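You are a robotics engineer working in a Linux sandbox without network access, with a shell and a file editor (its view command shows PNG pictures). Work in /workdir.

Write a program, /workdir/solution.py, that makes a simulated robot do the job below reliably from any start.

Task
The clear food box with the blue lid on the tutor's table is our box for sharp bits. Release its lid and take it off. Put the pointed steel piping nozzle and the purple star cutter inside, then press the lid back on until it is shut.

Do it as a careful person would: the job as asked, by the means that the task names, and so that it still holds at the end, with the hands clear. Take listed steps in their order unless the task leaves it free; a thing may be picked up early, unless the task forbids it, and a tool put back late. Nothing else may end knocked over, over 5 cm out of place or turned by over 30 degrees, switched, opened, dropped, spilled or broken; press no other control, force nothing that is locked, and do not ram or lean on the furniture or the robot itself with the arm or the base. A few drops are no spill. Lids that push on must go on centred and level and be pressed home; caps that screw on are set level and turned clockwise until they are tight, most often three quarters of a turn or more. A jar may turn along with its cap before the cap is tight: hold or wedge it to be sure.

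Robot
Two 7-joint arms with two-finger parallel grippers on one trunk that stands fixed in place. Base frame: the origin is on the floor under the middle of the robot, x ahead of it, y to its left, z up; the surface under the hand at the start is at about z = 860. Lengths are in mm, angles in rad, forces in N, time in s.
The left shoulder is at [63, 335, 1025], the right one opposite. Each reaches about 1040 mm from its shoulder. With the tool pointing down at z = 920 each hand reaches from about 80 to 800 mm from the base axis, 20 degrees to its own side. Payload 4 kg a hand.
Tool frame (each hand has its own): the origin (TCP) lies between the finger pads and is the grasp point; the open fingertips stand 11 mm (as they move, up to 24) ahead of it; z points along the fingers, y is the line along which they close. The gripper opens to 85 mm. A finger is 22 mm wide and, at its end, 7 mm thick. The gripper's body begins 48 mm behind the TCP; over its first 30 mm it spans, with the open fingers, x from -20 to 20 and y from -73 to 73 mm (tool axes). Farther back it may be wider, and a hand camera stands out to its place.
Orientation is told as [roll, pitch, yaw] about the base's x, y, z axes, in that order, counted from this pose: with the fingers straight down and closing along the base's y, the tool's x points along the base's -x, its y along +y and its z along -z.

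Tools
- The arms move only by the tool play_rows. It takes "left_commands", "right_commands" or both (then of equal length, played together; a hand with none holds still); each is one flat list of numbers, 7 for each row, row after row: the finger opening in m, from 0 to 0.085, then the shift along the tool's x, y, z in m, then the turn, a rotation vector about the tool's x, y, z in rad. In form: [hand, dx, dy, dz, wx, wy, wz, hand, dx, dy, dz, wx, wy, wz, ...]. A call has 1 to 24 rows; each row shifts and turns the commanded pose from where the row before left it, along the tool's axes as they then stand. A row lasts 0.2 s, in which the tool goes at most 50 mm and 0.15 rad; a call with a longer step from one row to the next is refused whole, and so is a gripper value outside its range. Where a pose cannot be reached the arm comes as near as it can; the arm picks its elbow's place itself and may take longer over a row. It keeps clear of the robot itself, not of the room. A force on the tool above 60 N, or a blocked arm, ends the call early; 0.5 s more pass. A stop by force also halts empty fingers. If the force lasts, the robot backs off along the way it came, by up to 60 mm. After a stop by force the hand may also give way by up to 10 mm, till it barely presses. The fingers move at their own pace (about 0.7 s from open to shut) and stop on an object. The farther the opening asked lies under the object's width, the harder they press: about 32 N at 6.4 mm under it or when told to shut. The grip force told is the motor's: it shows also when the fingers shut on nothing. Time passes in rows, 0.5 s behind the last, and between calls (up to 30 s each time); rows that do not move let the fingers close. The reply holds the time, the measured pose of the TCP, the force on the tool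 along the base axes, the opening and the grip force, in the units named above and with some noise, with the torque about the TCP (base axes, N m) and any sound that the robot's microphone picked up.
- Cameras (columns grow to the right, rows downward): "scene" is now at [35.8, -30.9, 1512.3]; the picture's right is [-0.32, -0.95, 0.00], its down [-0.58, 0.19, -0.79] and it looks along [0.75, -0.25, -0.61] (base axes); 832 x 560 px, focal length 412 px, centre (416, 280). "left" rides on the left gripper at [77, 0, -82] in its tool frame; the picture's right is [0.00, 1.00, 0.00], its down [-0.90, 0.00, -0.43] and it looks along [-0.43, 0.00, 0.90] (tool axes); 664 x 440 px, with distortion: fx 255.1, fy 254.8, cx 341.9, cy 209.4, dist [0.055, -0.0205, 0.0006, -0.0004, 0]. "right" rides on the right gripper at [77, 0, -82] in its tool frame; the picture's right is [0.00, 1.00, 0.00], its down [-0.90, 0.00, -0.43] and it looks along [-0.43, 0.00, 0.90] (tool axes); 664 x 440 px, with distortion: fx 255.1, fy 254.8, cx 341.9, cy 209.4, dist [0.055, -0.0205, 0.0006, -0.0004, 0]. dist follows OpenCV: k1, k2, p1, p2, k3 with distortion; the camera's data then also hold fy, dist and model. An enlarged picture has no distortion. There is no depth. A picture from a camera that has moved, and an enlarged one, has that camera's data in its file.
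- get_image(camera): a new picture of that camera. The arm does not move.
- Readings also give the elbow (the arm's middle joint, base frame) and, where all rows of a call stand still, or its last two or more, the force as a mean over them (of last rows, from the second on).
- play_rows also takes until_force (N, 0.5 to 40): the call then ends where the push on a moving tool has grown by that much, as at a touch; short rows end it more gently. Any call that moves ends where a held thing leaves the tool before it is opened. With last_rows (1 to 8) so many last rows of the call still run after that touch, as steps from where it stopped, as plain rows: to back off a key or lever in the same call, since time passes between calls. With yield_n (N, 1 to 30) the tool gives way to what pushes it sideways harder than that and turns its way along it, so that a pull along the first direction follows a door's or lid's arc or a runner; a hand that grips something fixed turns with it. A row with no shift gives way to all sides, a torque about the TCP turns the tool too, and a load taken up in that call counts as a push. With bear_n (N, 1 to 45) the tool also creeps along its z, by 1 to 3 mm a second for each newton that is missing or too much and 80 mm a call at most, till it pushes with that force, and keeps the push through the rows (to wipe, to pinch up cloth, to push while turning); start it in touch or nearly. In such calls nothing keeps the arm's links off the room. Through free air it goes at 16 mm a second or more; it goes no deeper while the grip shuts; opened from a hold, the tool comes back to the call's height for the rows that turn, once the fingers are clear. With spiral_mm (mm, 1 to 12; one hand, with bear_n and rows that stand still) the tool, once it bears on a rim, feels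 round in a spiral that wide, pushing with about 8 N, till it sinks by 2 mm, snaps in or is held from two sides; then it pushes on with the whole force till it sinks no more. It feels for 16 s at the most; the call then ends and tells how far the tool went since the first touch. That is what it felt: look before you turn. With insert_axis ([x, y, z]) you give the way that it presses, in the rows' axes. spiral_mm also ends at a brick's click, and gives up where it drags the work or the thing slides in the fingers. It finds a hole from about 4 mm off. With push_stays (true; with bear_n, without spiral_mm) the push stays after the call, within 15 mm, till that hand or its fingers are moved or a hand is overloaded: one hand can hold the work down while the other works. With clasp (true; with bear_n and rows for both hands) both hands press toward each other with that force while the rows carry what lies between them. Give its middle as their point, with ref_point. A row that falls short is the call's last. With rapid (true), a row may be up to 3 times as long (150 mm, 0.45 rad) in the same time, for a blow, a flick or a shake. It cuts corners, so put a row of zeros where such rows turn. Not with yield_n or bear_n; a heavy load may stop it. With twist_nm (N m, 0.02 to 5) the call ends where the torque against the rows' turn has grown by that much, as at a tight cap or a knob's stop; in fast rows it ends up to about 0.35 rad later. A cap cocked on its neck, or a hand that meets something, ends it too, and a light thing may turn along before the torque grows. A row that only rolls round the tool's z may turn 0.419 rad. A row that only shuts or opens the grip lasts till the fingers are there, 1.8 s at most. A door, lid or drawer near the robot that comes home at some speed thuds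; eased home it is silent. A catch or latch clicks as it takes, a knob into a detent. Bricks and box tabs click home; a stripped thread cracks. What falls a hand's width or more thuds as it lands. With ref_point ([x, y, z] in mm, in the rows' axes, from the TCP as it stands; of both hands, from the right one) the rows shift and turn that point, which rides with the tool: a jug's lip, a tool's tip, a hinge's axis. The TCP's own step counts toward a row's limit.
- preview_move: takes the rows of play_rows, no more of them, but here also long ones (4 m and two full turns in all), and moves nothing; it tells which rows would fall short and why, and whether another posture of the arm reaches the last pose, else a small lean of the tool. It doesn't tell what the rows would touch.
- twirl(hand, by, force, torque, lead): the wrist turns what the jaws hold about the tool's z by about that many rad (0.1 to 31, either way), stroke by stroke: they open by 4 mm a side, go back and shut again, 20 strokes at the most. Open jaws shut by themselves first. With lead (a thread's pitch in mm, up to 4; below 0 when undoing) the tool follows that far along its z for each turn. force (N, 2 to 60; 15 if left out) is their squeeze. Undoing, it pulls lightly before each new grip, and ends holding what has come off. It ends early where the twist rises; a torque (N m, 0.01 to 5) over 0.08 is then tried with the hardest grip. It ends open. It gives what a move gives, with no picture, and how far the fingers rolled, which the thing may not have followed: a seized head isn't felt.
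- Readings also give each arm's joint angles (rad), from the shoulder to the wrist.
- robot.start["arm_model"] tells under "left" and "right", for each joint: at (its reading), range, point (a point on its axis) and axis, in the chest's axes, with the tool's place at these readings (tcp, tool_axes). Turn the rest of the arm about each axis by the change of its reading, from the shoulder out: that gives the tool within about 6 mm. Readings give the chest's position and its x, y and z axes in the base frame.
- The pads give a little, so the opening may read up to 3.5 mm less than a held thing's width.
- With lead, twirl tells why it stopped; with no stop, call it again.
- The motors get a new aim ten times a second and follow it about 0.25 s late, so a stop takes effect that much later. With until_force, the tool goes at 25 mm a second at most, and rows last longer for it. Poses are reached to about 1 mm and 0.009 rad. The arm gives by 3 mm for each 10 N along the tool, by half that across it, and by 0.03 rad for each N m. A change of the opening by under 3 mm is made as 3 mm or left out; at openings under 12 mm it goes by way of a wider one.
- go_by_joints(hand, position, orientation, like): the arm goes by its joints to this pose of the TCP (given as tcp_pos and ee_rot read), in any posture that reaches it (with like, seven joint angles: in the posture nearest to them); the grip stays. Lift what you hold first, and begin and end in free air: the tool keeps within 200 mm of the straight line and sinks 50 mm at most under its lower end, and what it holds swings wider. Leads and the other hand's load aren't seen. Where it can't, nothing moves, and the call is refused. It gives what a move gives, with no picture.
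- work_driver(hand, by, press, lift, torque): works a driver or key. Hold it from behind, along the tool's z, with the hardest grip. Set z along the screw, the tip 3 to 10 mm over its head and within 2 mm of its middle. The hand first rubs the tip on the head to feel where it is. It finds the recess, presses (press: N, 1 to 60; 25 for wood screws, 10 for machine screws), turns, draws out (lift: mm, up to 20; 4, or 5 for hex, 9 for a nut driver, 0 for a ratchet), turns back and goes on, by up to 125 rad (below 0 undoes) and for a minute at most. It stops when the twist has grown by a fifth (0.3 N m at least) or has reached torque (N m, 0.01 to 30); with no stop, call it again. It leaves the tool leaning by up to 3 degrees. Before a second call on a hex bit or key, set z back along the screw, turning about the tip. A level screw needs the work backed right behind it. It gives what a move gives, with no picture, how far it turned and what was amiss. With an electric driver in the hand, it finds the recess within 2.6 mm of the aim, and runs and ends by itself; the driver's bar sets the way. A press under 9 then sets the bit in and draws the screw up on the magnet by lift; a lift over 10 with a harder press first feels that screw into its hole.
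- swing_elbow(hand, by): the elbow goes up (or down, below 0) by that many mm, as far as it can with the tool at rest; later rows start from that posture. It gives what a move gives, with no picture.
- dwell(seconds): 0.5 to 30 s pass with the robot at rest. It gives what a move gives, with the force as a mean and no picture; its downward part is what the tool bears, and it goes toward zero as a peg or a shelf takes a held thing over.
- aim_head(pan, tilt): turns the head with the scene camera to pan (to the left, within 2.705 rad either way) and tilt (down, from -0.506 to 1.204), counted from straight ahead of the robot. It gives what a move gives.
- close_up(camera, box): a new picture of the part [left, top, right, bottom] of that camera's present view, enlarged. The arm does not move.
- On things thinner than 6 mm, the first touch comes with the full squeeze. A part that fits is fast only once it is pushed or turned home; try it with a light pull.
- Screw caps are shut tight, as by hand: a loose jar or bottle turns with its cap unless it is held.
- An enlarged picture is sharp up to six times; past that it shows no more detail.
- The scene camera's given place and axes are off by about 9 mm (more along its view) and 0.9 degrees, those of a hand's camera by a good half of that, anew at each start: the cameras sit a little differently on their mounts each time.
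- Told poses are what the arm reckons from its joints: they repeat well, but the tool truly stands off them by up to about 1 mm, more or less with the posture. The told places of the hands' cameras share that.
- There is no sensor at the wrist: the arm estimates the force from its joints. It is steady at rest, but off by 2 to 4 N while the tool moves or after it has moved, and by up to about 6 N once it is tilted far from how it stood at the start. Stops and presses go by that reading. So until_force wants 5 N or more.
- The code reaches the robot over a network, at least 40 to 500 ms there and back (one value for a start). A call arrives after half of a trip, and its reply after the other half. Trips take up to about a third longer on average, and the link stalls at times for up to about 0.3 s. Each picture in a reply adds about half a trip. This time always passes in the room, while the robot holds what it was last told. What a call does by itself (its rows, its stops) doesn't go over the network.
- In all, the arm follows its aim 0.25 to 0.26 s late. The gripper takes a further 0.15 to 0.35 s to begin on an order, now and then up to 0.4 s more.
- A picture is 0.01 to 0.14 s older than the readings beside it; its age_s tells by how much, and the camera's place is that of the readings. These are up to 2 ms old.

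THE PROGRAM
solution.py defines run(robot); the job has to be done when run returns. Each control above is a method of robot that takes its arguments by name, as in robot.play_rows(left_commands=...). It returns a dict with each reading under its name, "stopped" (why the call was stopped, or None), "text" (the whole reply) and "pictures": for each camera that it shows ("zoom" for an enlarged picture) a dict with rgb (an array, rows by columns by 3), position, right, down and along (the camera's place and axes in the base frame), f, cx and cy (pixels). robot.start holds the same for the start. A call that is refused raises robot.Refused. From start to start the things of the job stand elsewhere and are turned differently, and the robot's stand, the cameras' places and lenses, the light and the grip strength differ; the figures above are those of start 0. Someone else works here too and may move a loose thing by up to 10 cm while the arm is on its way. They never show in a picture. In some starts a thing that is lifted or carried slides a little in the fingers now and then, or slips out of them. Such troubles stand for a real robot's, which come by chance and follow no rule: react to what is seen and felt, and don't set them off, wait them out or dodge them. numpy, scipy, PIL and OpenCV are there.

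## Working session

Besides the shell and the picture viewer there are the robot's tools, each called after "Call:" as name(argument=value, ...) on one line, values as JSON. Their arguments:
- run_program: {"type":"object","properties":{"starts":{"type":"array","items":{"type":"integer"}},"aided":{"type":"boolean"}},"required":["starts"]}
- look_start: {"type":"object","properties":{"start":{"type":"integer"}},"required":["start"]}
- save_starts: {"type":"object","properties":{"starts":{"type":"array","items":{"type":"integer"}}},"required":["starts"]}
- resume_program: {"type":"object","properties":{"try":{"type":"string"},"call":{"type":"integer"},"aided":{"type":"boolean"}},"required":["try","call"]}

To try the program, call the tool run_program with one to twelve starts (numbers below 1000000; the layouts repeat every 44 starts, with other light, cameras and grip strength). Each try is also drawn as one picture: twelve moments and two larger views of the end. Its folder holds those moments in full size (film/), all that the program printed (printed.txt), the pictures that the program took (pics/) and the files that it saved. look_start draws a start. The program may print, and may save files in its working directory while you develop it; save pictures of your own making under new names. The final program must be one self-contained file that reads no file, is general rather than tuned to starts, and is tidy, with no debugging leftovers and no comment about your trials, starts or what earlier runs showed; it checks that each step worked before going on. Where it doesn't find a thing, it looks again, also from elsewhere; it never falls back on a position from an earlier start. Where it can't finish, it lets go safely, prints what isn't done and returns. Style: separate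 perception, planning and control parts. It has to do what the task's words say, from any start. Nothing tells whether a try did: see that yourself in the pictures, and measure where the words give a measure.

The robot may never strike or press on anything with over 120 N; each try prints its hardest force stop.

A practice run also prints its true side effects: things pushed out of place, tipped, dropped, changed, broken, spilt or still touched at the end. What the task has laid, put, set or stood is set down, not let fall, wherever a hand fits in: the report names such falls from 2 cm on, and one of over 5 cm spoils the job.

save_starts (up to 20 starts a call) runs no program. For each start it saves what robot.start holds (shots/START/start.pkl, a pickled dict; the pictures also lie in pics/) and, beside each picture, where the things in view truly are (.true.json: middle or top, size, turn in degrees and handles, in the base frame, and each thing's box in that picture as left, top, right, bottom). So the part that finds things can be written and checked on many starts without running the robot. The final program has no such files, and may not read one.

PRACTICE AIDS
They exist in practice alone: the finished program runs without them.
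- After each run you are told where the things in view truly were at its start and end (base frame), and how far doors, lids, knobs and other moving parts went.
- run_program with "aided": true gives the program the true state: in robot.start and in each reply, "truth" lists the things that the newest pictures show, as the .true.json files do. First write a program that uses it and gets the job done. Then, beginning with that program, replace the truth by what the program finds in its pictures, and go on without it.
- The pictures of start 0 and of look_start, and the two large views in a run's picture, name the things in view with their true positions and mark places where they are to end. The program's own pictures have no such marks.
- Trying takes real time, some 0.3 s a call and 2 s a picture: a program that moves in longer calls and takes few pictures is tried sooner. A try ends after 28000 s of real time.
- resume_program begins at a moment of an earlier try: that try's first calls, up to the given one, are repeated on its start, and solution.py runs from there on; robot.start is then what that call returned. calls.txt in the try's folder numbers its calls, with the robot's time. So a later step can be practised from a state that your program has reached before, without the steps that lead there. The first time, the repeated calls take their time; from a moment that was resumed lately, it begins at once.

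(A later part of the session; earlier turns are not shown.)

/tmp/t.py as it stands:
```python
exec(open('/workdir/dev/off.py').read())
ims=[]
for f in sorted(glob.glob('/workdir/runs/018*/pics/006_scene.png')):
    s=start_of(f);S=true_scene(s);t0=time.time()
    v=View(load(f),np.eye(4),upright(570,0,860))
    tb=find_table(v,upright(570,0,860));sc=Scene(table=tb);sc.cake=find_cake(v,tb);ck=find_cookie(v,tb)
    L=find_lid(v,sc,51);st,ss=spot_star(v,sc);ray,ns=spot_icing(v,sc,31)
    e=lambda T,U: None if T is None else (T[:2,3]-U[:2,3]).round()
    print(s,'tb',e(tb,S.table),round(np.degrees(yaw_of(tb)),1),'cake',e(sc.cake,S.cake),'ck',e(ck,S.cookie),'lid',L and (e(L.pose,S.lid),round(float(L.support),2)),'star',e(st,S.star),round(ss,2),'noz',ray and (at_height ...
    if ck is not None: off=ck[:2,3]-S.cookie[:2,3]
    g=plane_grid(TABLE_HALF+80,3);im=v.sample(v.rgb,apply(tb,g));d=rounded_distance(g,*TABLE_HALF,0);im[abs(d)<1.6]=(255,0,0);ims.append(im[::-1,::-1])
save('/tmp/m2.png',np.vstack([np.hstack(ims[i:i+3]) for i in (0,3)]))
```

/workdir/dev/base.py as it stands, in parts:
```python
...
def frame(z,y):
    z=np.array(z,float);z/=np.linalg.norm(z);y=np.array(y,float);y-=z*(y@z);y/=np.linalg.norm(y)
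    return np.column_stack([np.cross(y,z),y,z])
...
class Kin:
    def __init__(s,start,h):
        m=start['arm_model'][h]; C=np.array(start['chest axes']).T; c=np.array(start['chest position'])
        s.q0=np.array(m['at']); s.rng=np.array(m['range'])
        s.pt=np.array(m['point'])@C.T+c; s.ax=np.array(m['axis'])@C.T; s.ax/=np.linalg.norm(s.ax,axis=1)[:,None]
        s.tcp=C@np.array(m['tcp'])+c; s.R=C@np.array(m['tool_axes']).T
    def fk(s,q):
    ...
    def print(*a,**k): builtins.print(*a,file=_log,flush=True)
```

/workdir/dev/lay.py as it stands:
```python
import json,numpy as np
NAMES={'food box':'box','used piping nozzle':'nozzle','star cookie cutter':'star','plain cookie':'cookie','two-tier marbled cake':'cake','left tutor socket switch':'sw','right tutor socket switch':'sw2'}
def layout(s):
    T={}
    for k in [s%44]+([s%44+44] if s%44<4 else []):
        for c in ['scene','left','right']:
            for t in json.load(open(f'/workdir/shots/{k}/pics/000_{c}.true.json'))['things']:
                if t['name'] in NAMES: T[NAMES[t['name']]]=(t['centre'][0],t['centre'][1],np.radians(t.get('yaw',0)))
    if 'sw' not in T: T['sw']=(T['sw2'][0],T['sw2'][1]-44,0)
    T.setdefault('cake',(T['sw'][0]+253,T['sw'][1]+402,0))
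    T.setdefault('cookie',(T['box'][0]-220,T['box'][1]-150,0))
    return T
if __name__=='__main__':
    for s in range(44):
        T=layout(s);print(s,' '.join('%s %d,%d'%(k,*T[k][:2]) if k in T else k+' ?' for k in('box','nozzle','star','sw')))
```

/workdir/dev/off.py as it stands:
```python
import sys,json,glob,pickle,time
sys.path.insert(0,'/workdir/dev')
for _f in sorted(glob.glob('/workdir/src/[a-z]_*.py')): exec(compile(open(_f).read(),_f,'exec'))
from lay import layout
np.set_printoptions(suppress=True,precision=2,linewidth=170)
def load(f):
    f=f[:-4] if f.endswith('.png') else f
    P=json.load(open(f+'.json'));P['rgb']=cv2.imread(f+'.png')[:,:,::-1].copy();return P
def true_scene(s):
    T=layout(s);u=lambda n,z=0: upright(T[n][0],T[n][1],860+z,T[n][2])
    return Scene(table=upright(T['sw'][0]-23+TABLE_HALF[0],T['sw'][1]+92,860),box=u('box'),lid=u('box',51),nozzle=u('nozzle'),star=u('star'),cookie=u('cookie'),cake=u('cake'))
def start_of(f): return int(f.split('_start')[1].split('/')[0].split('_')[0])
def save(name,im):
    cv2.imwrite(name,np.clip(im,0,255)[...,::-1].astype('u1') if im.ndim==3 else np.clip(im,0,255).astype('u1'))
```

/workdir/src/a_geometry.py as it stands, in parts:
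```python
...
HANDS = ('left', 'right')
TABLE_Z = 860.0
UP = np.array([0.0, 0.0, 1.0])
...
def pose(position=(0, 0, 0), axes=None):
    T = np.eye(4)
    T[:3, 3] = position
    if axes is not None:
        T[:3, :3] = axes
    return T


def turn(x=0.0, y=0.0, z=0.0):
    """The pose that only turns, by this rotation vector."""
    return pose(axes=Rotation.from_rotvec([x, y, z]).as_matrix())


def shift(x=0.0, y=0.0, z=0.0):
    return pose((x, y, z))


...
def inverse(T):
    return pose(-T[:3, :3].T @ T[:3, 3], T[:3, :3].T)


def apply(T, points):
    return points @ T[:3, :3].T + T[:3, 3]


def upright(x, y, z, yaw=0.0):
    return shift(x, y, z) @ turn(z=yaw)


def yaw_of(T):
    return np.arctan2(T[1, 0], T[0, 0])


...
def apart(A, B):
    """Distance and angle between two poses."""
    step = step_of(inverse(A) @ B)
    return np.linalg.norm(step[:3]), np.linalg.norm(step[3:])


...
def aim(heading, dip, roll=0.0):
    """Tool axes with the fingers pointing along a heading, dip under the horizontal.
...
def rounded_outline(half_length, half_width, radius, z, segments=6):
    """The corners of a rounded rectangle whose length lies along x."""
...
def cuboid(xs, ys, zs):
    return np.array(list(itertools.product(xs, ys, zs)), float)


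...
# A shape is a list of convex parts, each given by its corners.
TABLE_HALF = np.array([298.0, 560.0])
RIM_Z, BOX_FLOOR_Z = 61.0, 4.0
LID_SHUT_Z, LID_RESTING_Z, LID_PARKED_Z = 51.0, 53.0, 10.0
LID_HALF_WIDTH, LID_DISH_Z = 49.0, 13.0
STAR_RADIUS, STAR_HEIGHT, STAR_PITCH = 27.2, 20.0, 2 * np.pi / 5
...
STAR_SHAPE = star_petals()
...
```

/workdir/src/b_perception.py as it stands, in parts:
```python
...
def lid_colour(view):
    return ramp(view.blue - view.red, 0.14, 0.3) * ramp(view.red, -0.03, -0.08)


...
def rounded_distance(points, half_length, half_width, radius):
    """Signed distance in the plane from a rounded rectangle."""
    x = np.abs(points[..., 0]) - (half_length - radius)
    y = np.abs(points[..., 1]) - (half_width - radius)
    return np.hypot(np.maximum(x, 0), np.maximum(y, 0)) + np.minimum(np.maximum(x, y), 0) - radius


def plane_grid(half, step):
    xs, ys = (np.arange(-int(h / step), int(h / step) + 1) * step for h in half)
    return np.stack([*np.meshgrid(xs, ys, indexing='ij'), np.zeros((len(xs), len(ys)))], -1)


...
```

```bash
cd /workdir; sed -i 's/TABLE_HALF = np.array(\[298.0, 560.0\])/TABLE_HALF = np.array([300.0, 500.0])/' src/a_geometry.py
sed -i "s/return ramp(view.blue - view.red, 0.14, 0.3) \* ramp(view.red, -0.03, -0.08)/return ramp(view.blue - view.red, 0.05, 0.14) * ramp(view.red, 0.0, -0.03)/" src/b_perception.py
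sed -i "s/upright(T\['sw'\]\[0\]-23+TABLE_HALF\[0\],T\['sw'\]\[1\]+92,860)/upright(T['sw'][0]+253,T['sw'][1]+17,860)/" dev/off.py
python /tmp/t.py
cat > src/c_planning.py <<'E'


# =====================================================================================
# Planning
# =====================================================================================

WIDE_OPEN = 85.0
WRIST_BEHIND_TCP = 309.5
STOWED = np.array([-0.7, 0.1, 0.0, 1.2, 0.0, 1.7, 0.0])
CARRY_Z = 84.0
PINCH_DIP = 0.6


class Arm:
    """The kinematics of one arm, for many postures at a time."""

    def __init__(self, start, hand):
        model = start['arm_model'][hand]
        chest = pose(start['chest position'], np.array(start['chest axes']).T)
        self.at, self.range = np.array(model['at']), np.array(model['range'])
        self.points = apply(chest, np.array(model['point']))
        axes = np.array(model['axis']) @ chest[:3, :3].T
        self.axes = axes / np.linalg.norm(axes, axis=1, keepdims=True)
        self.cross = np.cross(np.eye(3), self.axes[:, None])
        self.tool = chest @ pose(model['tcp'], np.array(model['tool_axes']).T)
        self.shoulder = np.r_[self.points[0, :2], self.points[1, 2]]

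    def forward(self, postures):
        """The tool's poses, and a point on each joint's axis with that axis."""
        T = np.tile(np.eye(4), (len(postures), 1, 1))
        joint = T.copy()
        points, axes = [], []
        for point, axis, cross, angle in zip(self.points, self.axes, self.cross, (postures - self.at).T):
            points.append(T[:, :3, :3] @ point + T[:, :3, 3])
            axes.append(T[:, :3, :3] @ axis)
            angle = angle[:, None, None]
            joint[:, :3, :3] = np.eye(3) + np.sin(angle) * cross + (1 - np.cos(angle)) * (cross @ cross)
            joint[:, :3, 3] = point - joint[:, :3, :3] @ point
            T = T @ joint
        return T @ self.tool, np.stack(points, 1), np.stack(axes, 1)

    def track(self, postures, goals, rounds):
        """Least joint motion towards the goals. Returns the postures and which ones got there."""
        for _ in range(rounds):
            tools, points, axes = self.forward(postures)
            turns = Rotation.from_matrix(goals[:, :3, :3] @ tools[:, :3, :3].swapaxes(1, 2)).as_rotvec()
            errors = np.hstack([(goals - tools)[:, :3, 3] / 300, turns])
            slopes = np.concatenate([np.cross(axes, tools[:, None, :3, 3] - points) / 300, axes], 2)
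            damped = slopes.swapaxes(1, 2) @ slopes + 1e-3 * np.eye(6)
            steps = (slopes @ np.linalg.solve(damped, errors[..., None]))[..., 0]
            postures = postures + steps / np.maximum(1, np.abs(steps).max(1, keepdims=True) / 0.5)
        return postures, np.linalg.norm(errors, axis=1) < 0.01

    def postures_for(self, goals):
        """Six postures for each goal: three places of the elbow, the wrist either way round."""
        toward = wrist_of(goals) - self.shoulder
        seeds = np.tile([0, 0.5, 0, 1.3, 0, 1.1, 0], (len(goals), 3, 1))
        seeds[..., 0] = np.arctan2(toward[:, 1], toward[:, 0])[:, None] * self.axes[0, 2] + [-0.6, 0, 0.6]
        seeds, goals = seeds.reshape(-1, 7), np.repeat(goals, 3, 0)
        roll = self.forward(seeds)[0][:, :3, :3].swapaxes(1, 2) @ goals[:, :3, :3]
        seeds[:, 6] = np.arctan2(roll[:, 1, 0] - roll[:, 0, 1], roll[:, 0, 0] + roll[:, 1, 1])
        seeds[:, 6] *= np.sign(self.axes[6] @ self.tool[:3, 2])
        postures = self.track(seeds, goals, 16)[0]
        flipped = postures * [1, 1, 1, 1, 1, -1, 1] + [0, 0, 0, 0, np.pi, 0, np.pi]
        return (np.stack([postures, flipped], 1).reshape(-1, 6, 7) + np.pi) % (2 * np.pi) - np.pi

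    def links(self, postures):
        """Middles of balls that fill the upper arm and the forearm."""
        points = self.forward(postures.reshape(-1, 7))[1]
        share = np.linspace(0, 1, 6)[:, None]
        balls = [points[:, None, a] * (1 - share) + points[:, None, b] * share for a, b in [(2, 3), (3, 5)]]
        return np.concatenate(balls, 1).reshape(*postures.shape[:-1], -1, 3)

    def strain(self, paths):
        """How awkward each path of postures is; endless where it comes to a joint's stop."""
        slack = np.minimum(paths - self.range[:, 0], self.range[:, 1] - paths).min((1, 2))
        wrist_bend = np.abs(paths[..., 5]).min(1)
        travel = np.abs(np.diff(paths, axis=1)).sum((1, 2))
        cost = (2 * np.exp(-slack / 0.15) + 1.5 * np.exp(-wrist_bend / 0.15) + 0.04 * travel
                + 0.2 * np.abs(paths[..., 2]).max(1))
        return np.where(slack > 0.07, cost, np.inf)


def wrist_of(tools):
    return tools[..., :3, 3] - WRIST_BEHIND_TCP * tools[..., :3, 2]


def fingertip_ahead(opening):
    return np.sqrt(57 ** 2 - (opening / 2 - 6) ** 2) - 32.7


def filled(xs, ys, zs, spacing):
    return cuboid(*(np.linspace(low, high, int(np.ceil((high - low) / spacing)) + 1)
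                    for low, high in (xs, ys, zs)))


def hand_balls(opening):
    """The gripper, its camera and the wrist, as rows of x, y, z and radius in the tool's frame."""
    half, tip = opening / 2, fingertip_ahead(opening)
    rungs = [(11, half, half + 7, tip), (11, half, half + 7, tip - 7)]
    rungs += [(11 + 3 * (back > 30), half, half + 13.5, tip - back) for back in (12, 19, 26, 33, 40)]
    rungs += [(14, half + 4, half + 23, tip - 45), (19, half + 6, half + 32.5, tip - 50),
              (19, 30, half / 2 + 50, tip / 2 - 60), (19, 30, max(66, half + 28), -70), (19, 30, 58, -92)]
    finger = np.vstack([cuboid([-x, 0, x], [inner, outer], [z]) for x, inner, outer, z in rungs])
    points = np.vstack([finger, finger * [1, -1, 1],
                        filled((-20, 20), (-30, 30), (-92, -48), 22),
                        filled((64, 97), (-14, 14), (-119, -80), 20),
                        filled((-55, -30), (-20, 20), (-126, -87), 25),
                        filled((40, 78), (-46, 46), (-173, -139), 35)])
    wrist = [[0, 0, -z, 42 + 6 * (z > 180)] for z in (125, 160, 200, 240, 280, 310)]
    return np.vstack([np.pad(points, ((0, 0), (0, 1))), wrist])


def body_balls(name, scene):
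    """A carried thing, in its own frame."""
    if name == 'lid':
        points = np.vstack([filled((-70, 70), (-49, 49), (0, 17), 18),
                            filled((-86, 86), (-25, 25), (-10, 10), 22)])
    elif name == 'star':
        points = np.vstack(STAR_SHAPE)
    elif scene.nozzle_lies:
        points = np.vstack([cuboid([-14, 8], [-11, 11], [0, 22]), cuboid([30], [-5, 5], [0, 12])])
    else:
        points = np.vstack([rounded_outline(12, 12, 12, z, 2) for z in (0, 25)] + [[0, 0, 46]])
    return np.pad(points, ((0, 0), (0, 1)))


def slab(half_length, half_width, radius, low, high, x=0.0):
    def distance(points):
        side = rounded_distance(points - np.float32([x, 0, 0]), half_length, half_width, radius)
        cap = np.maximum(points[..., 2] - high, low - points[..., 2])
        return np.hypot(np.maximum(side, 0), np.maximum(cap, 0)) + np.minimum(np.maximum(side, cap), 0)
    return distance


def drum(radius, high):
    return slab(radius, radius, radius, -50, high)


def box_walls(points):
    """Distance to everything under the rim that is not the inside of the open box."""
    flare = 6 * np.clip(points[..., 2] / RIM_Z, 0, 1)
    side, cap = flare - rounded_distance(points, 69, 32.5, 17), points[..., 2] - RIM_Z
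    return np.hypot(np.maximum(side, 0), np.maximum(cap, 0)) + np.minimum(np.maximum(side, cap), 0)


def obstacles(scene, other_arm=None):
    """For each thing: its pose, the distance functions of its parts, and the berth it is given."""
    nozzle = [slab(23, 12, 8, -50, 24, x=8)] if scene.nozzle_lies else [drum(12, 46)]
    things = {
        'table': (scene.table, [lambda points: points[..., 2]], 0),
        'rail': (scene.table, [slab(14, 510, 0, -50, 88, x=-290), slab(40, 125, 0, -50, 30, x=-240),
                               slab(24, 125, 0, -50, 75, x=-256)], 12),
        'trunk': (shift(x=-40), [slab(140, 130, 60, 0, 1700)], 0),
        'cake': (scene.cake, [drum(122, 20), drum(102, 190), drum(70, 265)], 14),
        'cookie': (scene.cookie, [drum(36, 9)], 4),
        'box': (scene.box, [slab(74, 38, 20, -50, 28), slab(81, 45, 25, 28, RIM_Z)], 2),
        'walls': (scene.box, [box_walls], 0),
        'lid': (scene.lid, [slab(86, 49, 27, -10, 17)], 2),
        'star': (scene.star, [drum(STAR_RADIUS, STAR_HEIGHT)], 2),
        'nozzle': (scene.nozzle, nozzle, 2),
    }
    if other_arm is not None:
        balls = [lambda points, ball=ball: np.linalg.norm(points - ball[:3], axis=-1) - ball[3]
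                 for ball in other_arm]
        things['arm'] = (pose(), balls, 10)
    return {name: entry for name, entry in things.items() if entry[0] is not None}


def clearances(things, middles, radii):
    """For each thing, the room left between it and each set of balls. middles: sets x balls x 3."""
    rooms = []
    for T, parts, berth in things:
        local = apply(inverse(T).astype(np.float32), middles.astype(np.float32).reshape(-1, 3))
        distance = np.min([part(local) for part in parts], 0).reshape(middles.shape[:2])
        rooms.append((distance - radii).min(1) - berth)
    return np.array(rooms)


def swept(tools, balls):
    """The balls of a body at each of its poses. tools: sets x poses x 4 x 4."""
    middles = balls[:, :3] @ tools[..., :3, :3].swapaxes(-1, -2) + tools[..., None, :3, 3]
    return middles.reshape(len(tools), -1, 3), np.tile(balls[:, 3], tools.shape[1])


def stations(starts, ends, count):
    """Evenly spread poses from each start to each end, both included."""
    share = np.linspace(0, 1, count + 1)[:, None]
    turns = Rotation.from_matrix(starts[:, :3, :3].swapaxes(1, 2) @ ends[:, :3, :3]).as_rotvec()
    turned = Rotation.from_rotvec((turns[:, None] * share).reshape(-1, 3)).as_matrix()
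    poses = np.repeat(starts[:, None], count + 1, 1)
    poses[..., :3, :3] = poses[..., :3, :3] @ turned.reshape(len(starts), -1, 3, 3)
    poses[..., :3, 3] += (ends - starts)[:, None, :3, 3] * share
    return poses


def raised(poses, by):
    poses = np.array(poses)
    poses[..., 2, 3] += by
    return poses


@dataclass
class Leg:
    """One straight stretch of a route."""
    opening: float
    near: tuple = ()
    steps: int = 2
    loaded: bool = False
    in_box: bool = False


@dataclass
class Plan:
    hand: str
    poses: np.ndarray
    postures: np.ndarray
    cost: float
    choice: int
    grip: np.ndarray = None
    spot: np.ndarray = None


@dataclass
class Grips:
    """The ways to take a thing, in its own frame.

    Each way has four tool poses: to look from, close by, gripping, and drawn back after letting
    go. turns are the turns that leave the thing looking the same.
    """
    ways: np.ndarray
    costs: np.ndarray
    turns: np.ndarray
    opening: float
    width: float
    release: float


def top_grips(contact, headings, behind_tip, symmetry, opening, width, tilts):
    """Grips from above, leaning about the line along which the fingers close."""
    ways, costs = [], []
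    for heading, tilt in itertools.product(headings, tilts):
        tool = shift(*contact) @ aim(heading, np.pi / 2 - tilt) @ shift(z=behind_tip - fingertip_ahead(width))
        ways.append([tool @ shift(z=-100), tool @ shift(z=-50), tool, raised(tool, CARRY_Z)])
        costs.append(5 * tilt ** 2 - 0.4 * tilt)
    turns = np.array([turn(z=k * 2 * np.pi / symmetry) for k in range(symmetry)])
    return Grips(np.array(ways), np.array(costs), turns, opening, width, width + 7)


def pinch_pose(roll):
    """The tool across the lid's long edge: one finger under the skirt, one on the rim."""
    tool = shift(y=-LID_HALF_WIDTH) @ aim(np.pi / 2, PINCH_DIP) @ shift(x=10, z=-20)
    return tool @ turn(z=roll)


def grips_for(name, scene):
    tilts = np.array([-0.45, -0.3, -0.15, 0, 0.15, 0.25, 0.35, 0.45, 0.55])
    if name == 'star':
        across_two_tips = (STAR_RADIUS * np.cos(STAR_PITCH), 0, 14)
        return top_grips(across_two_tips, (0, np.pi), 6, 5, 70, 52, tilts)
    if name == 'nozzle' and scene.nozzle_lies:
        return top_grips((0, 0, 10), (0, np.pi), 5.5, 1, 40, 18, tilts[1:-2] * 0.8)
    if name == 'nozzle':
        return top_grips((0, 0, 16), (0,), 0, 18, 38, 17, tilts)
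    ways = []
    for roll in (-np.pi / 2, np.pi / 2):
        tool = pinch_pose(roll)
        beside = shift(y=-20, z=2) @ tool
        ways.append([beside @ shift(z=-60), beside, tool, beside])
    return Grips(np.array(ways), np.zeros(2), np.array([turn(), turn(z=np.pi)]), 22, 21, 22)


class Planner:
    """Chooses, for each step, a hand and a route that it can reach and that keeps clear."""

    def __init__(self, start, posture_of):
        self.arms = {hand: Arm(start, hand) for hand in HANDS}
        self.posture_of = posture_of

    def crowding(self, hand, routes, legs, things, load=None):
        """How tight each route is for the hand and its load; endless if it collides or is too far."""
        stretch = np.linalg.norm(wrist_of(routes) - self.arms[hand].shoulder, axis=-1)
        costs = np.exp((np.minimum(stretch.max(1), 730) - 722) / 14)
        costs[(stretch.max(1) > 727) | (stretch.min(1) < 275)] = np.inf
        for k, leg in enumerate(legs):
            open_ = np.flatnonzero(np.isfinite(costs))
            if not len(open_):
                break
            tools = stations(routes[open_, k], routes[open_, k + 1], leg.steps)
            skipped = (*leg.near, 'box' if leg.in_box else 'walls')
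            around = [entry for name, entry in things.items() if name not in skipped]
            room = clearances(around, *swept(tools, hand_balls(leg.opening)))
            if leg.loaded:
                balls, in_tool = load
                beside = [entry for name, entry in things.items() if name not in (*skipped, 'table')]
                room = np.vstack([room, clearances(beside, *swept(tools @ in_tool[open_, None], balls))])
            costs[open_] += np.where(room.min(0) < 0, np.inf, np.exp(-np.abs(room) / 5).sum(0))
        return costs

    def choose(self, hand, routes, costs, legs, things, load=None, from_here=False):
        """The best route that the arm can follow, or None. The cheap ones are tried first."""
        arm, now = self.arms[hand], self.posture_of(hand)
        order = np.argsort(costs)[:min(np.isfinite(costs).sum(), 600)]
        around = [things[name] for name in ('table', 'rail', 'trunk', 'cake', 'arm') if name in things]
        for batch in np.split(order, range(60, len(order), 60)):
            batch_load = load and (load[0], load[1][batch])
            totals = costs[batch] + self.crowding(hand, routes[batch], legs, things, batch_load)
            batch, totals = batch[np.isfinite(totals)], totals[np.isfinite(totals)]
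            if not len(batch):
                continue
            postures = np.tile(now, (len(batch), 1, 1))
            if not from_here:
                postures = arm.postures_for(routes[batch, 0])
            batch, totals = (np.repeat(values, postures.shape[1]) for values in (batch, totals))
            postures, reached = arm.track(postures.reshape(-1, 7), routes[batch, 0], 3)
            path, marks = [postures], [0]
            for k, leg in enumerate(legs):
                for goals in stations(routes[batch, k], routes[batch, k + 1], 2 * leg.steps).swapaxes(0, 1)[1:]:
                    postures, arrived = arm.track(postures, goals, 3)
                    reached &= arrived
                    path.append(postures)
                marks.append(len(path) - 1)
            path = np.stack(path, 1)
            room = clearances(around, arm.links(path[:, ::2]).reshape(len(path), -1, 3), 55).min(0)
            totals = totals + arm.strain(path) + np.exp(-np.abs(room) / 20)
            totals += 0.12 * np.abs(path[:, 0] - now).max(1)
            totals[~reached | (room < 0)] = np.inf
            best = totals.argmin()
            if np.isfinite(totals[best]):
                return Plan(hand, routes[batch[best]], path[best, marks], totals[best], batch[best])
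        return None

    def way(self, hand, goal, opening, scene, other_arm=None):
        """Postures through which the empty hand can go by its joints to a goal posture."""
        arm, now = self.arms[hand], self.posture_of(hand)
        things = [entry for name, entry in obstacles(scene, other_arm).items() if name != 'walls']
        up = np.array([0, -1, 0, 0, 0, 0, 0])
        middle = (now + goal) / 2
        options = [[]] + [[middle + lift * up] for lift in (0.15, 0.3, 0.5)]
        options += [[now + lift * up, goal + lift * up] for lift in (0.2, 0.4, 0.6)] + [[STOWED]]
        rooms = []
        for option in options:
            stops = [now, *option, goal]
            path = np.vstack([np.linspace(a, b, 20) for a, b in zip(stops, stops[1:])])
            room = np.minimum(clearances(things, *swept(arm.forward(path)[0][:, None], hand_balls(opening))),
                              clearances(things, arm.links(path), 55)).min(0)
            if room.min() > min(30, 0.85 * room[0], 0.85 * room[-1], room[0] - 1, room[-1] - 1):
                return stops[1:]
            rooms.append((room.min(), stops[1:]))
        room, stops = max(rooms, key=lambda entry: entry[0])
        return stops if room > 5 else None

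    def views(self, scene, target, distance, rolls=(0.0,), hands=HANDS, avoid=None):
        """Poses that point a hand's camera at a target, one for each roll."""
        routes, costs = [], []
        for heading, dip in itertools.product(np.radians(np.arange(-180, 180, 15)), (0.6, 0.8, 1.0, 1.15, 1.3)):
            tool = shift(*target) @ aim(heading, dip) @ shift(z=-distance)
            routes.append([tool @ turn(z=roll) for roll in rolls])
            costs.append(3 * (dip - 1.15) ** 2 + 0.1 * abs(heading))
            if avoid is not None and apart(routes[-1][0], avoid)[1] < 0.7:
                costs[-1] = np.inf
        routes = np.array(routes)
        legs = [Leg(WIDE_OPEN, steps=3)] * len(rolls)
        routes, things = np.concatenate([routes, routes[:, -1:]], 1), obstacles(scene)
        for name, (T, parts, berth) in things.items():
            things[name] = T, parts, berth + 20
        return best_of(self.choose(hand, routes, costs + self.crowding(hand, routes, legs, things), legs, things)
                       for hand in hands)

    def hold(self, scene, hand):
        """The route on which a hand takes the box low down at one end. spot: where the box then is."""
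        routes, costs, boxes = [], [], []
        for end, askew, dip in itertools.product((0, np.pi), np.arange(-4, 5) * 0.05, (0.45, 0.52)):
            fingertips = scene.box @ turn(z=end) @ shift(x=-48) @ turn(z=askew)
            tool = fingertips @ shift(z=16) @ aim(0, dip) @ shift(z=-fingertip_ahead(77))
            routes.append([raised(tool @ shift(z=-85), 35), tool @ shift(z=-65), tool])
            costs.append(6 * abs(askew) + 3 * (dip - 0.45))
            boxes.append(fingertips @ shift(x=48) @ turn(z=-end))
        legs = [Leg(WIDE_OPEN), Leg(WIDE_OPEN, ('box', 'lid', 'table'), 4)]
        plan = self.choose(hand, np.array(routes), np.array(costs), legs, obstacles(scene))
        return plan and replace(plan, spot=boxes[plan.choice])

    def pinch(self, scene, hand, other_arm):
        """The route on which a hand takes the shut lid by its edge and lifts it."""
        grips = [side @ pinch_pose(roll) for side in (turn(), turn(z=np.pi)) for roll in (-np.pi / 2, np.pi / 2)]
        tools = scene.lid @ np.array(grips)
        routes = np.stack([tools @ shift(z=-80), tools @ shift(z=-45), tools, raised(tools, 35)], 1)
        legs = [Leg(60), Leg(40, ('box', 'lid'), 3), Leg(21, ('box', 'lid'))]
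        plan = self.choose(hand, routes, np.zeros(len(grips)), legs, obstacles(scene, other_arm))
        return plan and replace(plan, grip=grips[plan.choice])

    def arm_balls(self, hand, posture):
        """A coarse body of one arm, for the other one to keep clear of."""
        arm = self.arms[hand]
        tool = arm.forward(posture[None])[0][0]
        body = np.array([[0, y, z, 22] for y in (-52, 52) for z in (-5, -35, -65)]
                        + [[0, 0, -80, 42], [80, 0, -100, 28], [50, -25, -156, 35], [50, 25, -156, 35]]
                        + [[0, 0, -z, 48] for z in (130, 190, 250)], float)
        body[:, :3] = apply(tool, body[:, :3])
        return np.vstack([body, np.pad(arm.links(posture), ((0, 0), (0, 1)), constant_values=55)])

    def opening(self, scene):
        """The plans of the hand that holds the box and of the one that lifts the lid, or None."""
        pairs = []
        for holder, lifter in (HANDS, HANDS[::-1]):
            hold = self.hold(scene, holder)
            if hold:
                held = replace(scene, box=hold.spot, lid=raised(hold.spot, LID_SHUT_Z))
                pinch = self.pinch(held, lifter, self.arm_balls(holder, hold.postures[-1]))
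                if pinch:
                    pairs.append((hold, pinch))
        return min(pairs, key=lambda pair: pair[0].cost + pair[1].cost, default=None)

    def transfer(self, scene, name, spots, spot_costs, to_box=False, hands=HANDS, held=None):
        """The route that takes a thing and sets it on one of the spots.

        Its poses: look, close by, grip, lifted, over the spot, set down, drawn back. With held (the
        tool's pose in the thing's frame) the hand has the thing already and starts where it is.
        """
        grips, thing = grips_for(name, scene), getattr(scene, name)
        if held is not None:
            way = grips.ways[np.abs(grips.ways[:, 2, :3, :3] - held[:3, :3]).sum((1, 2)).argmin()]
            ways = np.array([[held, held, held, way[3] @ inverse(way[2]) @ held]])
            grips = replace(grips, ways=ways, costs=np.zeros(1), turns=np.eye(4)[None])
        things = obstacles(replace(scene, **{name: None}))
        from_box = ('box',) if name == 'lid' and over_box(scene, thing, 60) else ()
        onto_box = ('box',) if name == 'lid' and to_box else ()
        in_box = to_box and name != 'lid'
        pick_legs = [Leg(grips.opening, from_box, 1), Leg(grips.opening, ('table', *from_box), 3),
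                     Leg(grips.width, ('table', *from_box), 2, True)]
        if held is not None:
            pick_legs = [Leg(grips.width, tuple(set(things) - {'trunk'}), 1)] * 3
        place_legs = [Leg(grips.release, ('table', *onto_box), 3, True, in_box),
                      Leg(grips.release, ('table', *onto_box), 1, False, in_box)]
        legs = pick_legs + [Leg(grips.width, (), 8, True)] + place_legs

        picks = (thing @ grips.turns)[:, None, None] @ grips.ways[:, :3]
        lifted = raised(picks[:, :, 2:], TABLE_Z + CARRY_Z - thing[2, 3])
        picks = np.concatenate([picks, lifted], 2)
        places = spots[:, None, None] @ grips.ways[:, [2, 2, 3]]
        places[:, :, 0, 2, 3] += TABLE_Z + CARRY_Z - spots[:, None, 2, 3]
        turning = np.arccos(np.clip((thing @ grips.turns)[:, :3, 0] @ spots[:, :3, 0].T, -1, 1))
        body, in_tool = body_balls(name, scene), np.linalg.inv(grips.ways[:, 2])

        def part_costs(hand, parts, part_legs):
            load = body, np.tile(in_tool, (len(parts), 1, 1))
            flat = parts.reshape(-1, *parts.shape[2:])
            return self.crowding(hand, flat, part_legs, things, load).reshape(parts.shape[:2])

        plans = []
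        for hand in hands:
            pick_costs = part_costs(hand, picks, pick_legs) + grips.costs
            if not np.isfinite(pick_costs).any():
                continue
            place_costs = part_costs(hand, places[:, :, 1:], [replace(place_legs[0], steps=1, loaded=not in_box)])
            costs = (pick_costs[:, None] + place_costs + spot_costs[:, None]
                     + np.where(turning < 2.8, 0.2 * turning, np.inf)[..., None])
            side, spot, way = np.unravel_index(np.argsort(costs, axis=None)[:600], costs.shape)
            routes = np.concatenate([picks[side, way], places[spot, way]], 1)
            plan = self.choose(hand, routes, costs[side, spot, way], legs, things,
                               (body, in_tool[way]), held is not None)
            if plan:
                plans.append(replace(plan, grip=grips.ways[way[plan.choice], 2], spot=spots[spot[plan.choice]]))
        return best_of(plans)

    def press(self, scene):
        """The route on which shut fingers come down on the middle of the lid."""
        routes, costs = [], []
        for heading, tilt in itertools.product(np.radians(np.arange(-180, 180, 20)), (0, 0.15, 0.3, 0.45, 0.6)):
            tool = shift(*scene.lid[:3, 3]) @ shift(z=LID_DISH_Z) @ aim(heading, np.pi / 2 - tilt)
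            tool = tool @ shift(z=-fingertip_ahead(0))
            routes.append([raised(tool @ shift(z=-85), 20), raised(tool, 20), raised(tool, -5)])
            costs.append(4 * (tilt - 0.15) ** 2)
        routes, legs, things = np.array(routes), [Leg(0), Leg(0, ('box', 'lid'))], obstacles(scene)
        return best_of(self.choose(hand, routes, costs + self.crowding(hand, routes, legs, things), legs, things)
                       for hand in HANDS)


def best_of(plans):
    return min(filter(None, plans), key=lambda plan: plan.cost, default=None)


def over_box(scene, T, margin=0.0):
    """Whether a thing's origin lies within the box's opening, seen from above."""
    return rounded_distance(apply(inverse(scene.box), T[:3, 3]), 75, 39, 20) < margin


def spots_in_box(scene, name):
    """The nozzle goes to an end, which leaves the middle to the star and the wider grip on it."""
    if name == 'lid':
        rows = [(0, 0, LID_RESTING_Z, yaw, 0) for yaw in (0, np.pi)]
    elif name == 'star':
        rows = [(x, y, BOX_FLOOR_Z, side * np.pi / 2 + askew, 0) for x in (-12, -6, 0, 6, 12)
                for y in (-4, 0, 4) for side in (-1, 1) for askew in (-0.12, 0, 0.12)]
    else:
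        rows = [(end * x, y, BOX_FLOOR_Z, yaw, (50 - x) / 5) for end in (-1, 1) for x in (44, 49)
                for y in (-8, 0, 8) for yaw in np.radians(np.arange(0, 360, 22.5))]
    return np.array([scene.box @ upright(*row[:4]) for row in rows]), np.array([row[4] for row in rows], float)


def spots_on_table(scene, name, yaws, keep_free=None):
    """Free places for a thing; the nearer, and the more room they leave around others, the better."""
    reach, z = (75, LID_PARKED_Z) if name == 'lid' else (28, 0.0)
    places = apply(scene.table, plane_grid(TABLE_HALF - reach - 30, 35.0).reshape(-1, 3))
    others = obstacles(replace(scene, **{name: None}))
    rooms = {other: clearances([others[other]], places[:, None] + 10 * UP, reach)[0]
             for other in others if other not in ('table', 'walls')}
    costs = np.linalg.norm(places - getattr(scene, name)[:3, 3], axis=1) / 200
    for other, room in rooms.items():
        wanted = {'star': 70, 'nozzle': 70, 'box': 45 if name == 'lid' else 80, 'cake': 60}.get(other, 15)
        costs += np.where(room < 5, np.inf, 4 * np.maximum(1 - room / wanted, 0))
    if keep_free is not None:
        low = keep_free[keep_free[:, 2] < TABLE_Z + 70, :2]
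        costs[np.linalg.norm(places[:, None, :2] - low, axis=-1).min(1) < reach + 25] = np.inf
    best = np.argsort(costs)[:min(np.isfinite(costs).sum(), 400 // len(yaws))]
    spots = [upright(*place[:2], TABLE_Z + z, yaw) for place in places[best] for yaw in yaws]
    return np.array(spots), np.repeat(costs[best], len(yaws))
E
cat > dev/plansim.py <<'E'
exec(open('/workdir/dev/off.py').read())
def desc(p):
    if p is None: return 'NONE'
    T=p.poses[min(2,len(p.poses)-1)];return '%s c%.1f dip%.2f'%(p.hand[0].upper(),p.cost,np.arcsin(-T[2,2]))
def sim(s):
    st=pickle.load(open(f'/workdir/shots/{s}/start.pkl','rb'));S=true_scene(s)
    Q={h:STOWED.copy() for h in HANDS};P=Planner(st,lambda h:Q[h]);out=[];t0=time.time()
    def go(p,sc,oa=None,k=-1):
        if p is None: return
        w=P.way(p.hand,p.postures[0],85,sc,oa)
        if w is None or len(w)>1: out.append('<way %s>'%(w and len(w)))
        Q[p.hand]=p.postures[k]
    def stow(h,sc):
        w=P.way(h,STOWED,85,sc)
        if w is None or len(w)>1: out.append('<stow %s>'%(w and len(w)))
        Q[h]=STOWED.copy()
    for h in HANDS:
        p=P.views(S,S.lid[:3,3]+[0,0,10],130,(-1.1,0,1.1),(h,));out.append('v '+desc(p));go(p,S);stow(h,S)
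    pair=P.opening(S)
    if pair is None:
        for names in (['nozzle'],['star'],['nozzle','star']):
            pair=P.opening(replace(S,**{n:None for n in names}))
            if pair: break
        else: return out+['NO OPEN']
        free=np.vstack([swept(p.poses[None],hand_balls(85))[0][0] for p in pair])
        for n in names:
            p=P.transfer(S,n,*spots_on_table(S,n,np.radians(np.arange(0,360,45)),free));out.append('ASIDE '+n+' '+desc(p))
            if p is None: return out
            go(p,S);setattr(S,n,p.spot);stow(p.hand,S)
        pair=P.opening(S)
        if pair is None: return out+['NO OPEN2']
    hold,pinch=pair;out.append('hold '+desc(hold)+' %.2f'%(yaw_of(hold.spot)-np.pi/2));out.append('pinch '+desc(pinch)+' q7=%.1f'%pinch.postures[2,6])
    go(hold,S,k=0);S.box=hold.spot;S.lid=raised(S.box,51);go(pinch,S,P.arm_balls(hold.hand,hold.postures[-1]));stow(hold.hand,S)
    S.lid=raised(S.lid,35);side=turn() if pinch.choice<2 else turn(z=np.pi);S.lid=S.lid@side
    p=P.transfer(S,'lid',*spots_on_table(S,'lid',yaw_of(S.lid)+np.arange(-3,4)*0.35),hands=(pinch.hand,),held=side@pinch.grip)
    out.append('park '+desc(p))
    if p is None: return out
    out.append(str((p.spot-S.box)[:2,3].round()));S.lid=p.spot;Q[p.hand]=STOWED.copy()
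    for n in ('nozzle','star','lid'):
        p=P.transfer(S,n,*spots_in_box(S,n),to_box=True);out.append(n[:3]+' '+desc(p))
        if p is None: continue
        go(p,S);setattr(S,n,p.spot)
        if n!='lid':
            out.append('w%.0f'%clearances([obstacles(S)['walls']],*swept(p.poses[None,5:6],hand_balls(grips_for(n,S).release)))[0,0])
            stow(p.hand,S)
    p=P.press(S);out.append('press '+desc(p));out.append('%.0fs'%(time.time()-t0));return out
if __name__=='__main__':
    for s in (map(int,sys.argv[1:]) if sys.argv[1:] else range(44)): print(s,' '.join(sim(s)),flush=True)
E
OMP_NUM_THREADS=1 python dev/plansim.py 6 43 19
```

```text
44 tb [-5.  5.] -0.5 cake [-14.  -5.] ck [-11.  -1.] lid None star [-7.  1.] 0.6 noz [-10.  -2.] 0.93 1.1
45 tb [-25.  10.] 0.0 cake [-22. -15.] ck [-178.  203.] lid None star [-11.   4.] 0.59 noz [-33.  -6.] 0.72 1.0
46 tb [10.  5.] 0.0 cake [-128.  106.] ck [-5.  1.] lid (array([6., 5.]), 0.65) star [2. 2.] 0.58 noz [-4.  1.] 0.94 1.2
47 tb [1. 0.] -0.5 cake [ -8. -13.] ck [-18.  -0.] lid None star [-8. -4.] 0.33 noz [-8. -8.] 0.49 1.1
48 tb [ 6. 26.] -2.0 cake [ 1. 11.] ck [-19.  24.] lid (array([-7., 16.]), 0.48) star [-14.  18.] 0.8 noz [-17.  15.] 0.36 1.1
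49 tb [22.  9.] -2.0 cake [5. 6.] ck [-2.  9.] lid None star [16.  3.] 0.12 noz [9. 6.] 0.82 1.0
53 tb [ 5. -0.] 0.5 cake [-20.   1.] ck None lid (array([-1.,  7.]), 0.64) star [-6.  5.] 0.58 noz [-14.   6.] 0.83 1.2
56 tb [ 3. 19.] 2.0 cake [-13.  -1.] ck None lid (array([12., 22.]), 0.46) star [16. 20.] 0.45 noz None 0.0 1.2
60 tb [6. 6.] -1.0 cake [-2. -1.] ck None lid (array([6., 1.]), 0.62) star [-1.  7.] 0.33 noz [-2.  2.] 0.82 1.2
63 tb [ 31. -10.] -0.5 cake [ 1. -2.] ck [ 0. -4.] lid (array([20., -6.]), 0.59) star [13. -1.] 0.61 noz [10. -2.] 0.97 1.2
80 tb [-36.   8.] -2.0 cake [ 236. -666.] ck [-319.  746.] lid None star [-45.   7.] 0.77 noz [-25. -12.] 0.92 1.1
87 tb [10.  5.] -0.5 cake [-5.  7.] ck [-316.   50.] lid None star [-0.  3.] 0.16 noz [0. 7.] 0.81 1.1
6 v L c0.4 dip1.15 <way 2> <stow 2> v R c0.5 dip1.15 NO OPEN
43 v L c0.5 dip1.00 <way 2> <stow 2> v R c0.5 dip1.00 hold R c2.6 dip0.52 -0.20 pinch L c1.8 dip0.60 q7=0.4 <way 2> park L c3.1 dip0.60 [-183.    1.] noz NONE sta R c5.7 dip1.02 w1 lid R c2.5 dip0.60 press R c1.4 dip1.12 1s
19 v L c0.5 dip1.15 <way 2> <stow 2> v R c0.4 dip1.15 hold L c0.5 dip0.45 -0.00 pinch R c1.6 dip0.60 q7=1.6 <way 2> <stow 2> park R c2.1 dip0.60 [-35. 220.] noz R c3.5 dip1.42 w4 sta R c3.9 dip1.57 w2 lid NONE press L c0.4 dip1.42 3s
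```

```bash
cd /workdir; cat > /tmp/t2.py <<'E'
__name__='x'
exec(open('/workdir/dev/plansim.py').read())
def explain(P,hand,route,legs,things):
    print('stretch',np.linalg.norm(wrist_of(route)-P.arms[hand].shoulder,axis=-1))
    for k,leg in enumerate(legs):
        tools=stations(route[None,k],route[None,k+1],leg.steps)
        print(k,{n:round(float(clearances([e],*swept(tools,hand_balls(leg.opening)))[0,0])) for n,e in things.items()})
s=6;st=pickle.load(open(f'/workdir/shots/{s}/start.pkl','rb'));S=true_scene(s)
P=Planner(st,lambda h:STOWED)
for h in HANDS: print(h,desc(P.hold(S,h)),desc(P.pinch(S,h,None)))
hold=P.hold(S,'right');oa=P.arm_balls('right',hold.postures[-1])
for roll in(-1,1):
    t=S.lid@turn(z=np.pi)@pinch_pose(roll*np.pi/2);print(t[:3,3],t[:3,0])
    explain(P,'left',np.array([t@shift(z=-80),t@shift(z=-45),t,raised(t,35)]),[Leg(60),Leg(40),Leg(21)],obstacles(S,oa))
E
python /tmp/t2.py
```

```text
left NONE NONE
right R c0.4 dip0.45 NONE
[570.14  28.   930.55] [0. 1. 0.]
stretch [377.75 387.13 403.35 411.76]
0 {'table': 55, 'rail': 93, 'trunk': 100, 'cake': 198, 'cookie': 116, 'box': 51, 'walls': -6, 'lid': 43, 'star': 335, 'nozzle': 226, 'arm': 48}
1 {'table': 36, 'rail': 93, 'trunk': 129, 'cake': 193, 'cookie': 115, 'box': 6, 'walls': -24, 'lid': 2, 'star': 328, 'nozzle': 195, 'arm': 24}
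2 {'table': 42, 'rail': 93, 'trunk': 166, 'cake': 193, 'cookie': 116, 'box': -1, 'walls': -17, 'lid': -5, 'star': 328, 'nozzle': 196, 'arm': 25}
[570.14  28.   930.55] [-0. -1.  0.]
stretch [377.75 387.13 403.35 411.76]
0 {'table': 55, 'rail': 93, 'trunk': 100, 'cake': 240, 'cookie': 116, 'box': 51, 'walls': -6, 'lid': 43, 'star': 296, 'nozzle': 226, 'arm': 48}
1 {'table': 36, 'rail': 93, 'trunk': 129, 'cake': 232, 'cookie': 105, 'box': 6, 'walls': -24, 'lid': 2, 'star': 288, 'nozzle': 195, 'arm': 24}
2 {'table': 42, 'rail': 93, 'trunk': 166, 'cake': 232, 'cookie': 105, 'box': -1, 'walls': -17, 'lid': -5, 'star': 288, 'nozzle': 196, 'arm': 25}
```

```bash
cd /workdir; cat >> /tmp/t2.py <<'E'
A=P.arms['left']
for roll in(-1,1):
    t=S.lid@turn(z=np.pi)@pinch_pose(roll*np.pi/2)@shift(z=-80)
    q=A.postures_for(t[None])[0];q,ok=A.track(q,np.repeat(t[None],6,0),3)
    th=obstacles(S,oa)
    print(np.c_[q,ok,clearances([th[n] for n in('table','rail','trunk','cake','arm')],A.links(q),55).T,A.forward(q)[1][:,3]])
E
python /tmp/t2.py | tail -12; grep -h -A1 "q \[" runs/009_start6/log.txt runs/009_start6/printed.txt 2>/dev/null| cut -c1-150 | head
```

```text
[[   1.76    0.64    1.09    2.12    1.36    0.19    2.46    1.    235.58  135.58 -106.56  333.79  291.27   19.55   78.44 1359.83]
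 [   1.77    0.64    1.1     2.12   -1.77   -0.19   -0.69    1.    235.32  135.32 -107.56  333.69  291.41   18.56   77.44 1358.95]
 [   1.62    0.53    0.84    2.12    1.5     0.37    2.36    1.    235.58  135.58  -69.6   333.8   291.26   56.77  112.19 1384.89]
 [   1.62    0.53    0.84    2.12   -1.63   -0.37   -0.79    1.    235.33  135.33  -69.84  333.68  291.43   56.6   112.   1384.77]
 [   1.52    0.49    0.7     2.12    1.53    0.45    2.34    1.    235.58  135.58  -46.78  333.8   291.25   76.08  127.9  1393.57]
 [   1.52    0.49    0.7     2.12   -1.6    -0.45   -0.8     1.    235.33  135.33  -46.89  333.67  291.43   76.03  127.81 1393.52]]
[[   1.76    0.64    1.09    2.12    1.36    0.19   -0.69    1.    235.63  135.63 -106.53  333.67  291.42   19.54   78.47 1359.85]
 [   1.77    0.64    1.1     2.13   -1.77   -0.19    2.45    1.    235.37  135.37 -107.53  333.57  291.56   18.55   77.47 1358.98]
 [   1.62    0.53    0.84    2.12    1.5     0.37   -0.78    1.    235.62  135.62  -69.47  333.68  291.4    56.83  112.31 1384.96]
 [   1.62    0.53    0.84    2.12   -1.63   -0.37    2.35    1.    235.37  135.37  -69.7   333.56  291.57   56.66  112.13 1384.85]
 [   1.52    0.49    0.7     2.12    1.53    0.45   -0.8     1.    235.62  135.62  -46.65  333.68  291.4    76.13  128.02 1393.64]
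 [   1.52    0.49    0.7     2.12   -1.6    -0.45    2.34    1.    235.37  135.37  -46.75  333.55  291.57   76.08  127.93 1393.59]]
   q [-0.229, 0.84, -0.286, 1.311, -0.974, 1.267, 2.042] [362.0, -406.0, 1307.1]
right t 5.8 p [629.7, -95.6, 912.5] r [0.007, 1.124, -1.562] F [3.2, -1.6, -1.7] M [0.44, 0.18, 0.33] gap 85.3 0.0  
--
   q [0.641, 0.344, -0.382, 1.92, 1.443, 0.876, 2.728] [176.0, 250.9, 1422.0]
left t 15.9 p [536.5, 27.4, 953.1] r [0.976, -0.004, -1.574] F [-1.9, 0.9, 0.2] M [0.02, -0.27, -0.08] gap 40.3 0.1  
```

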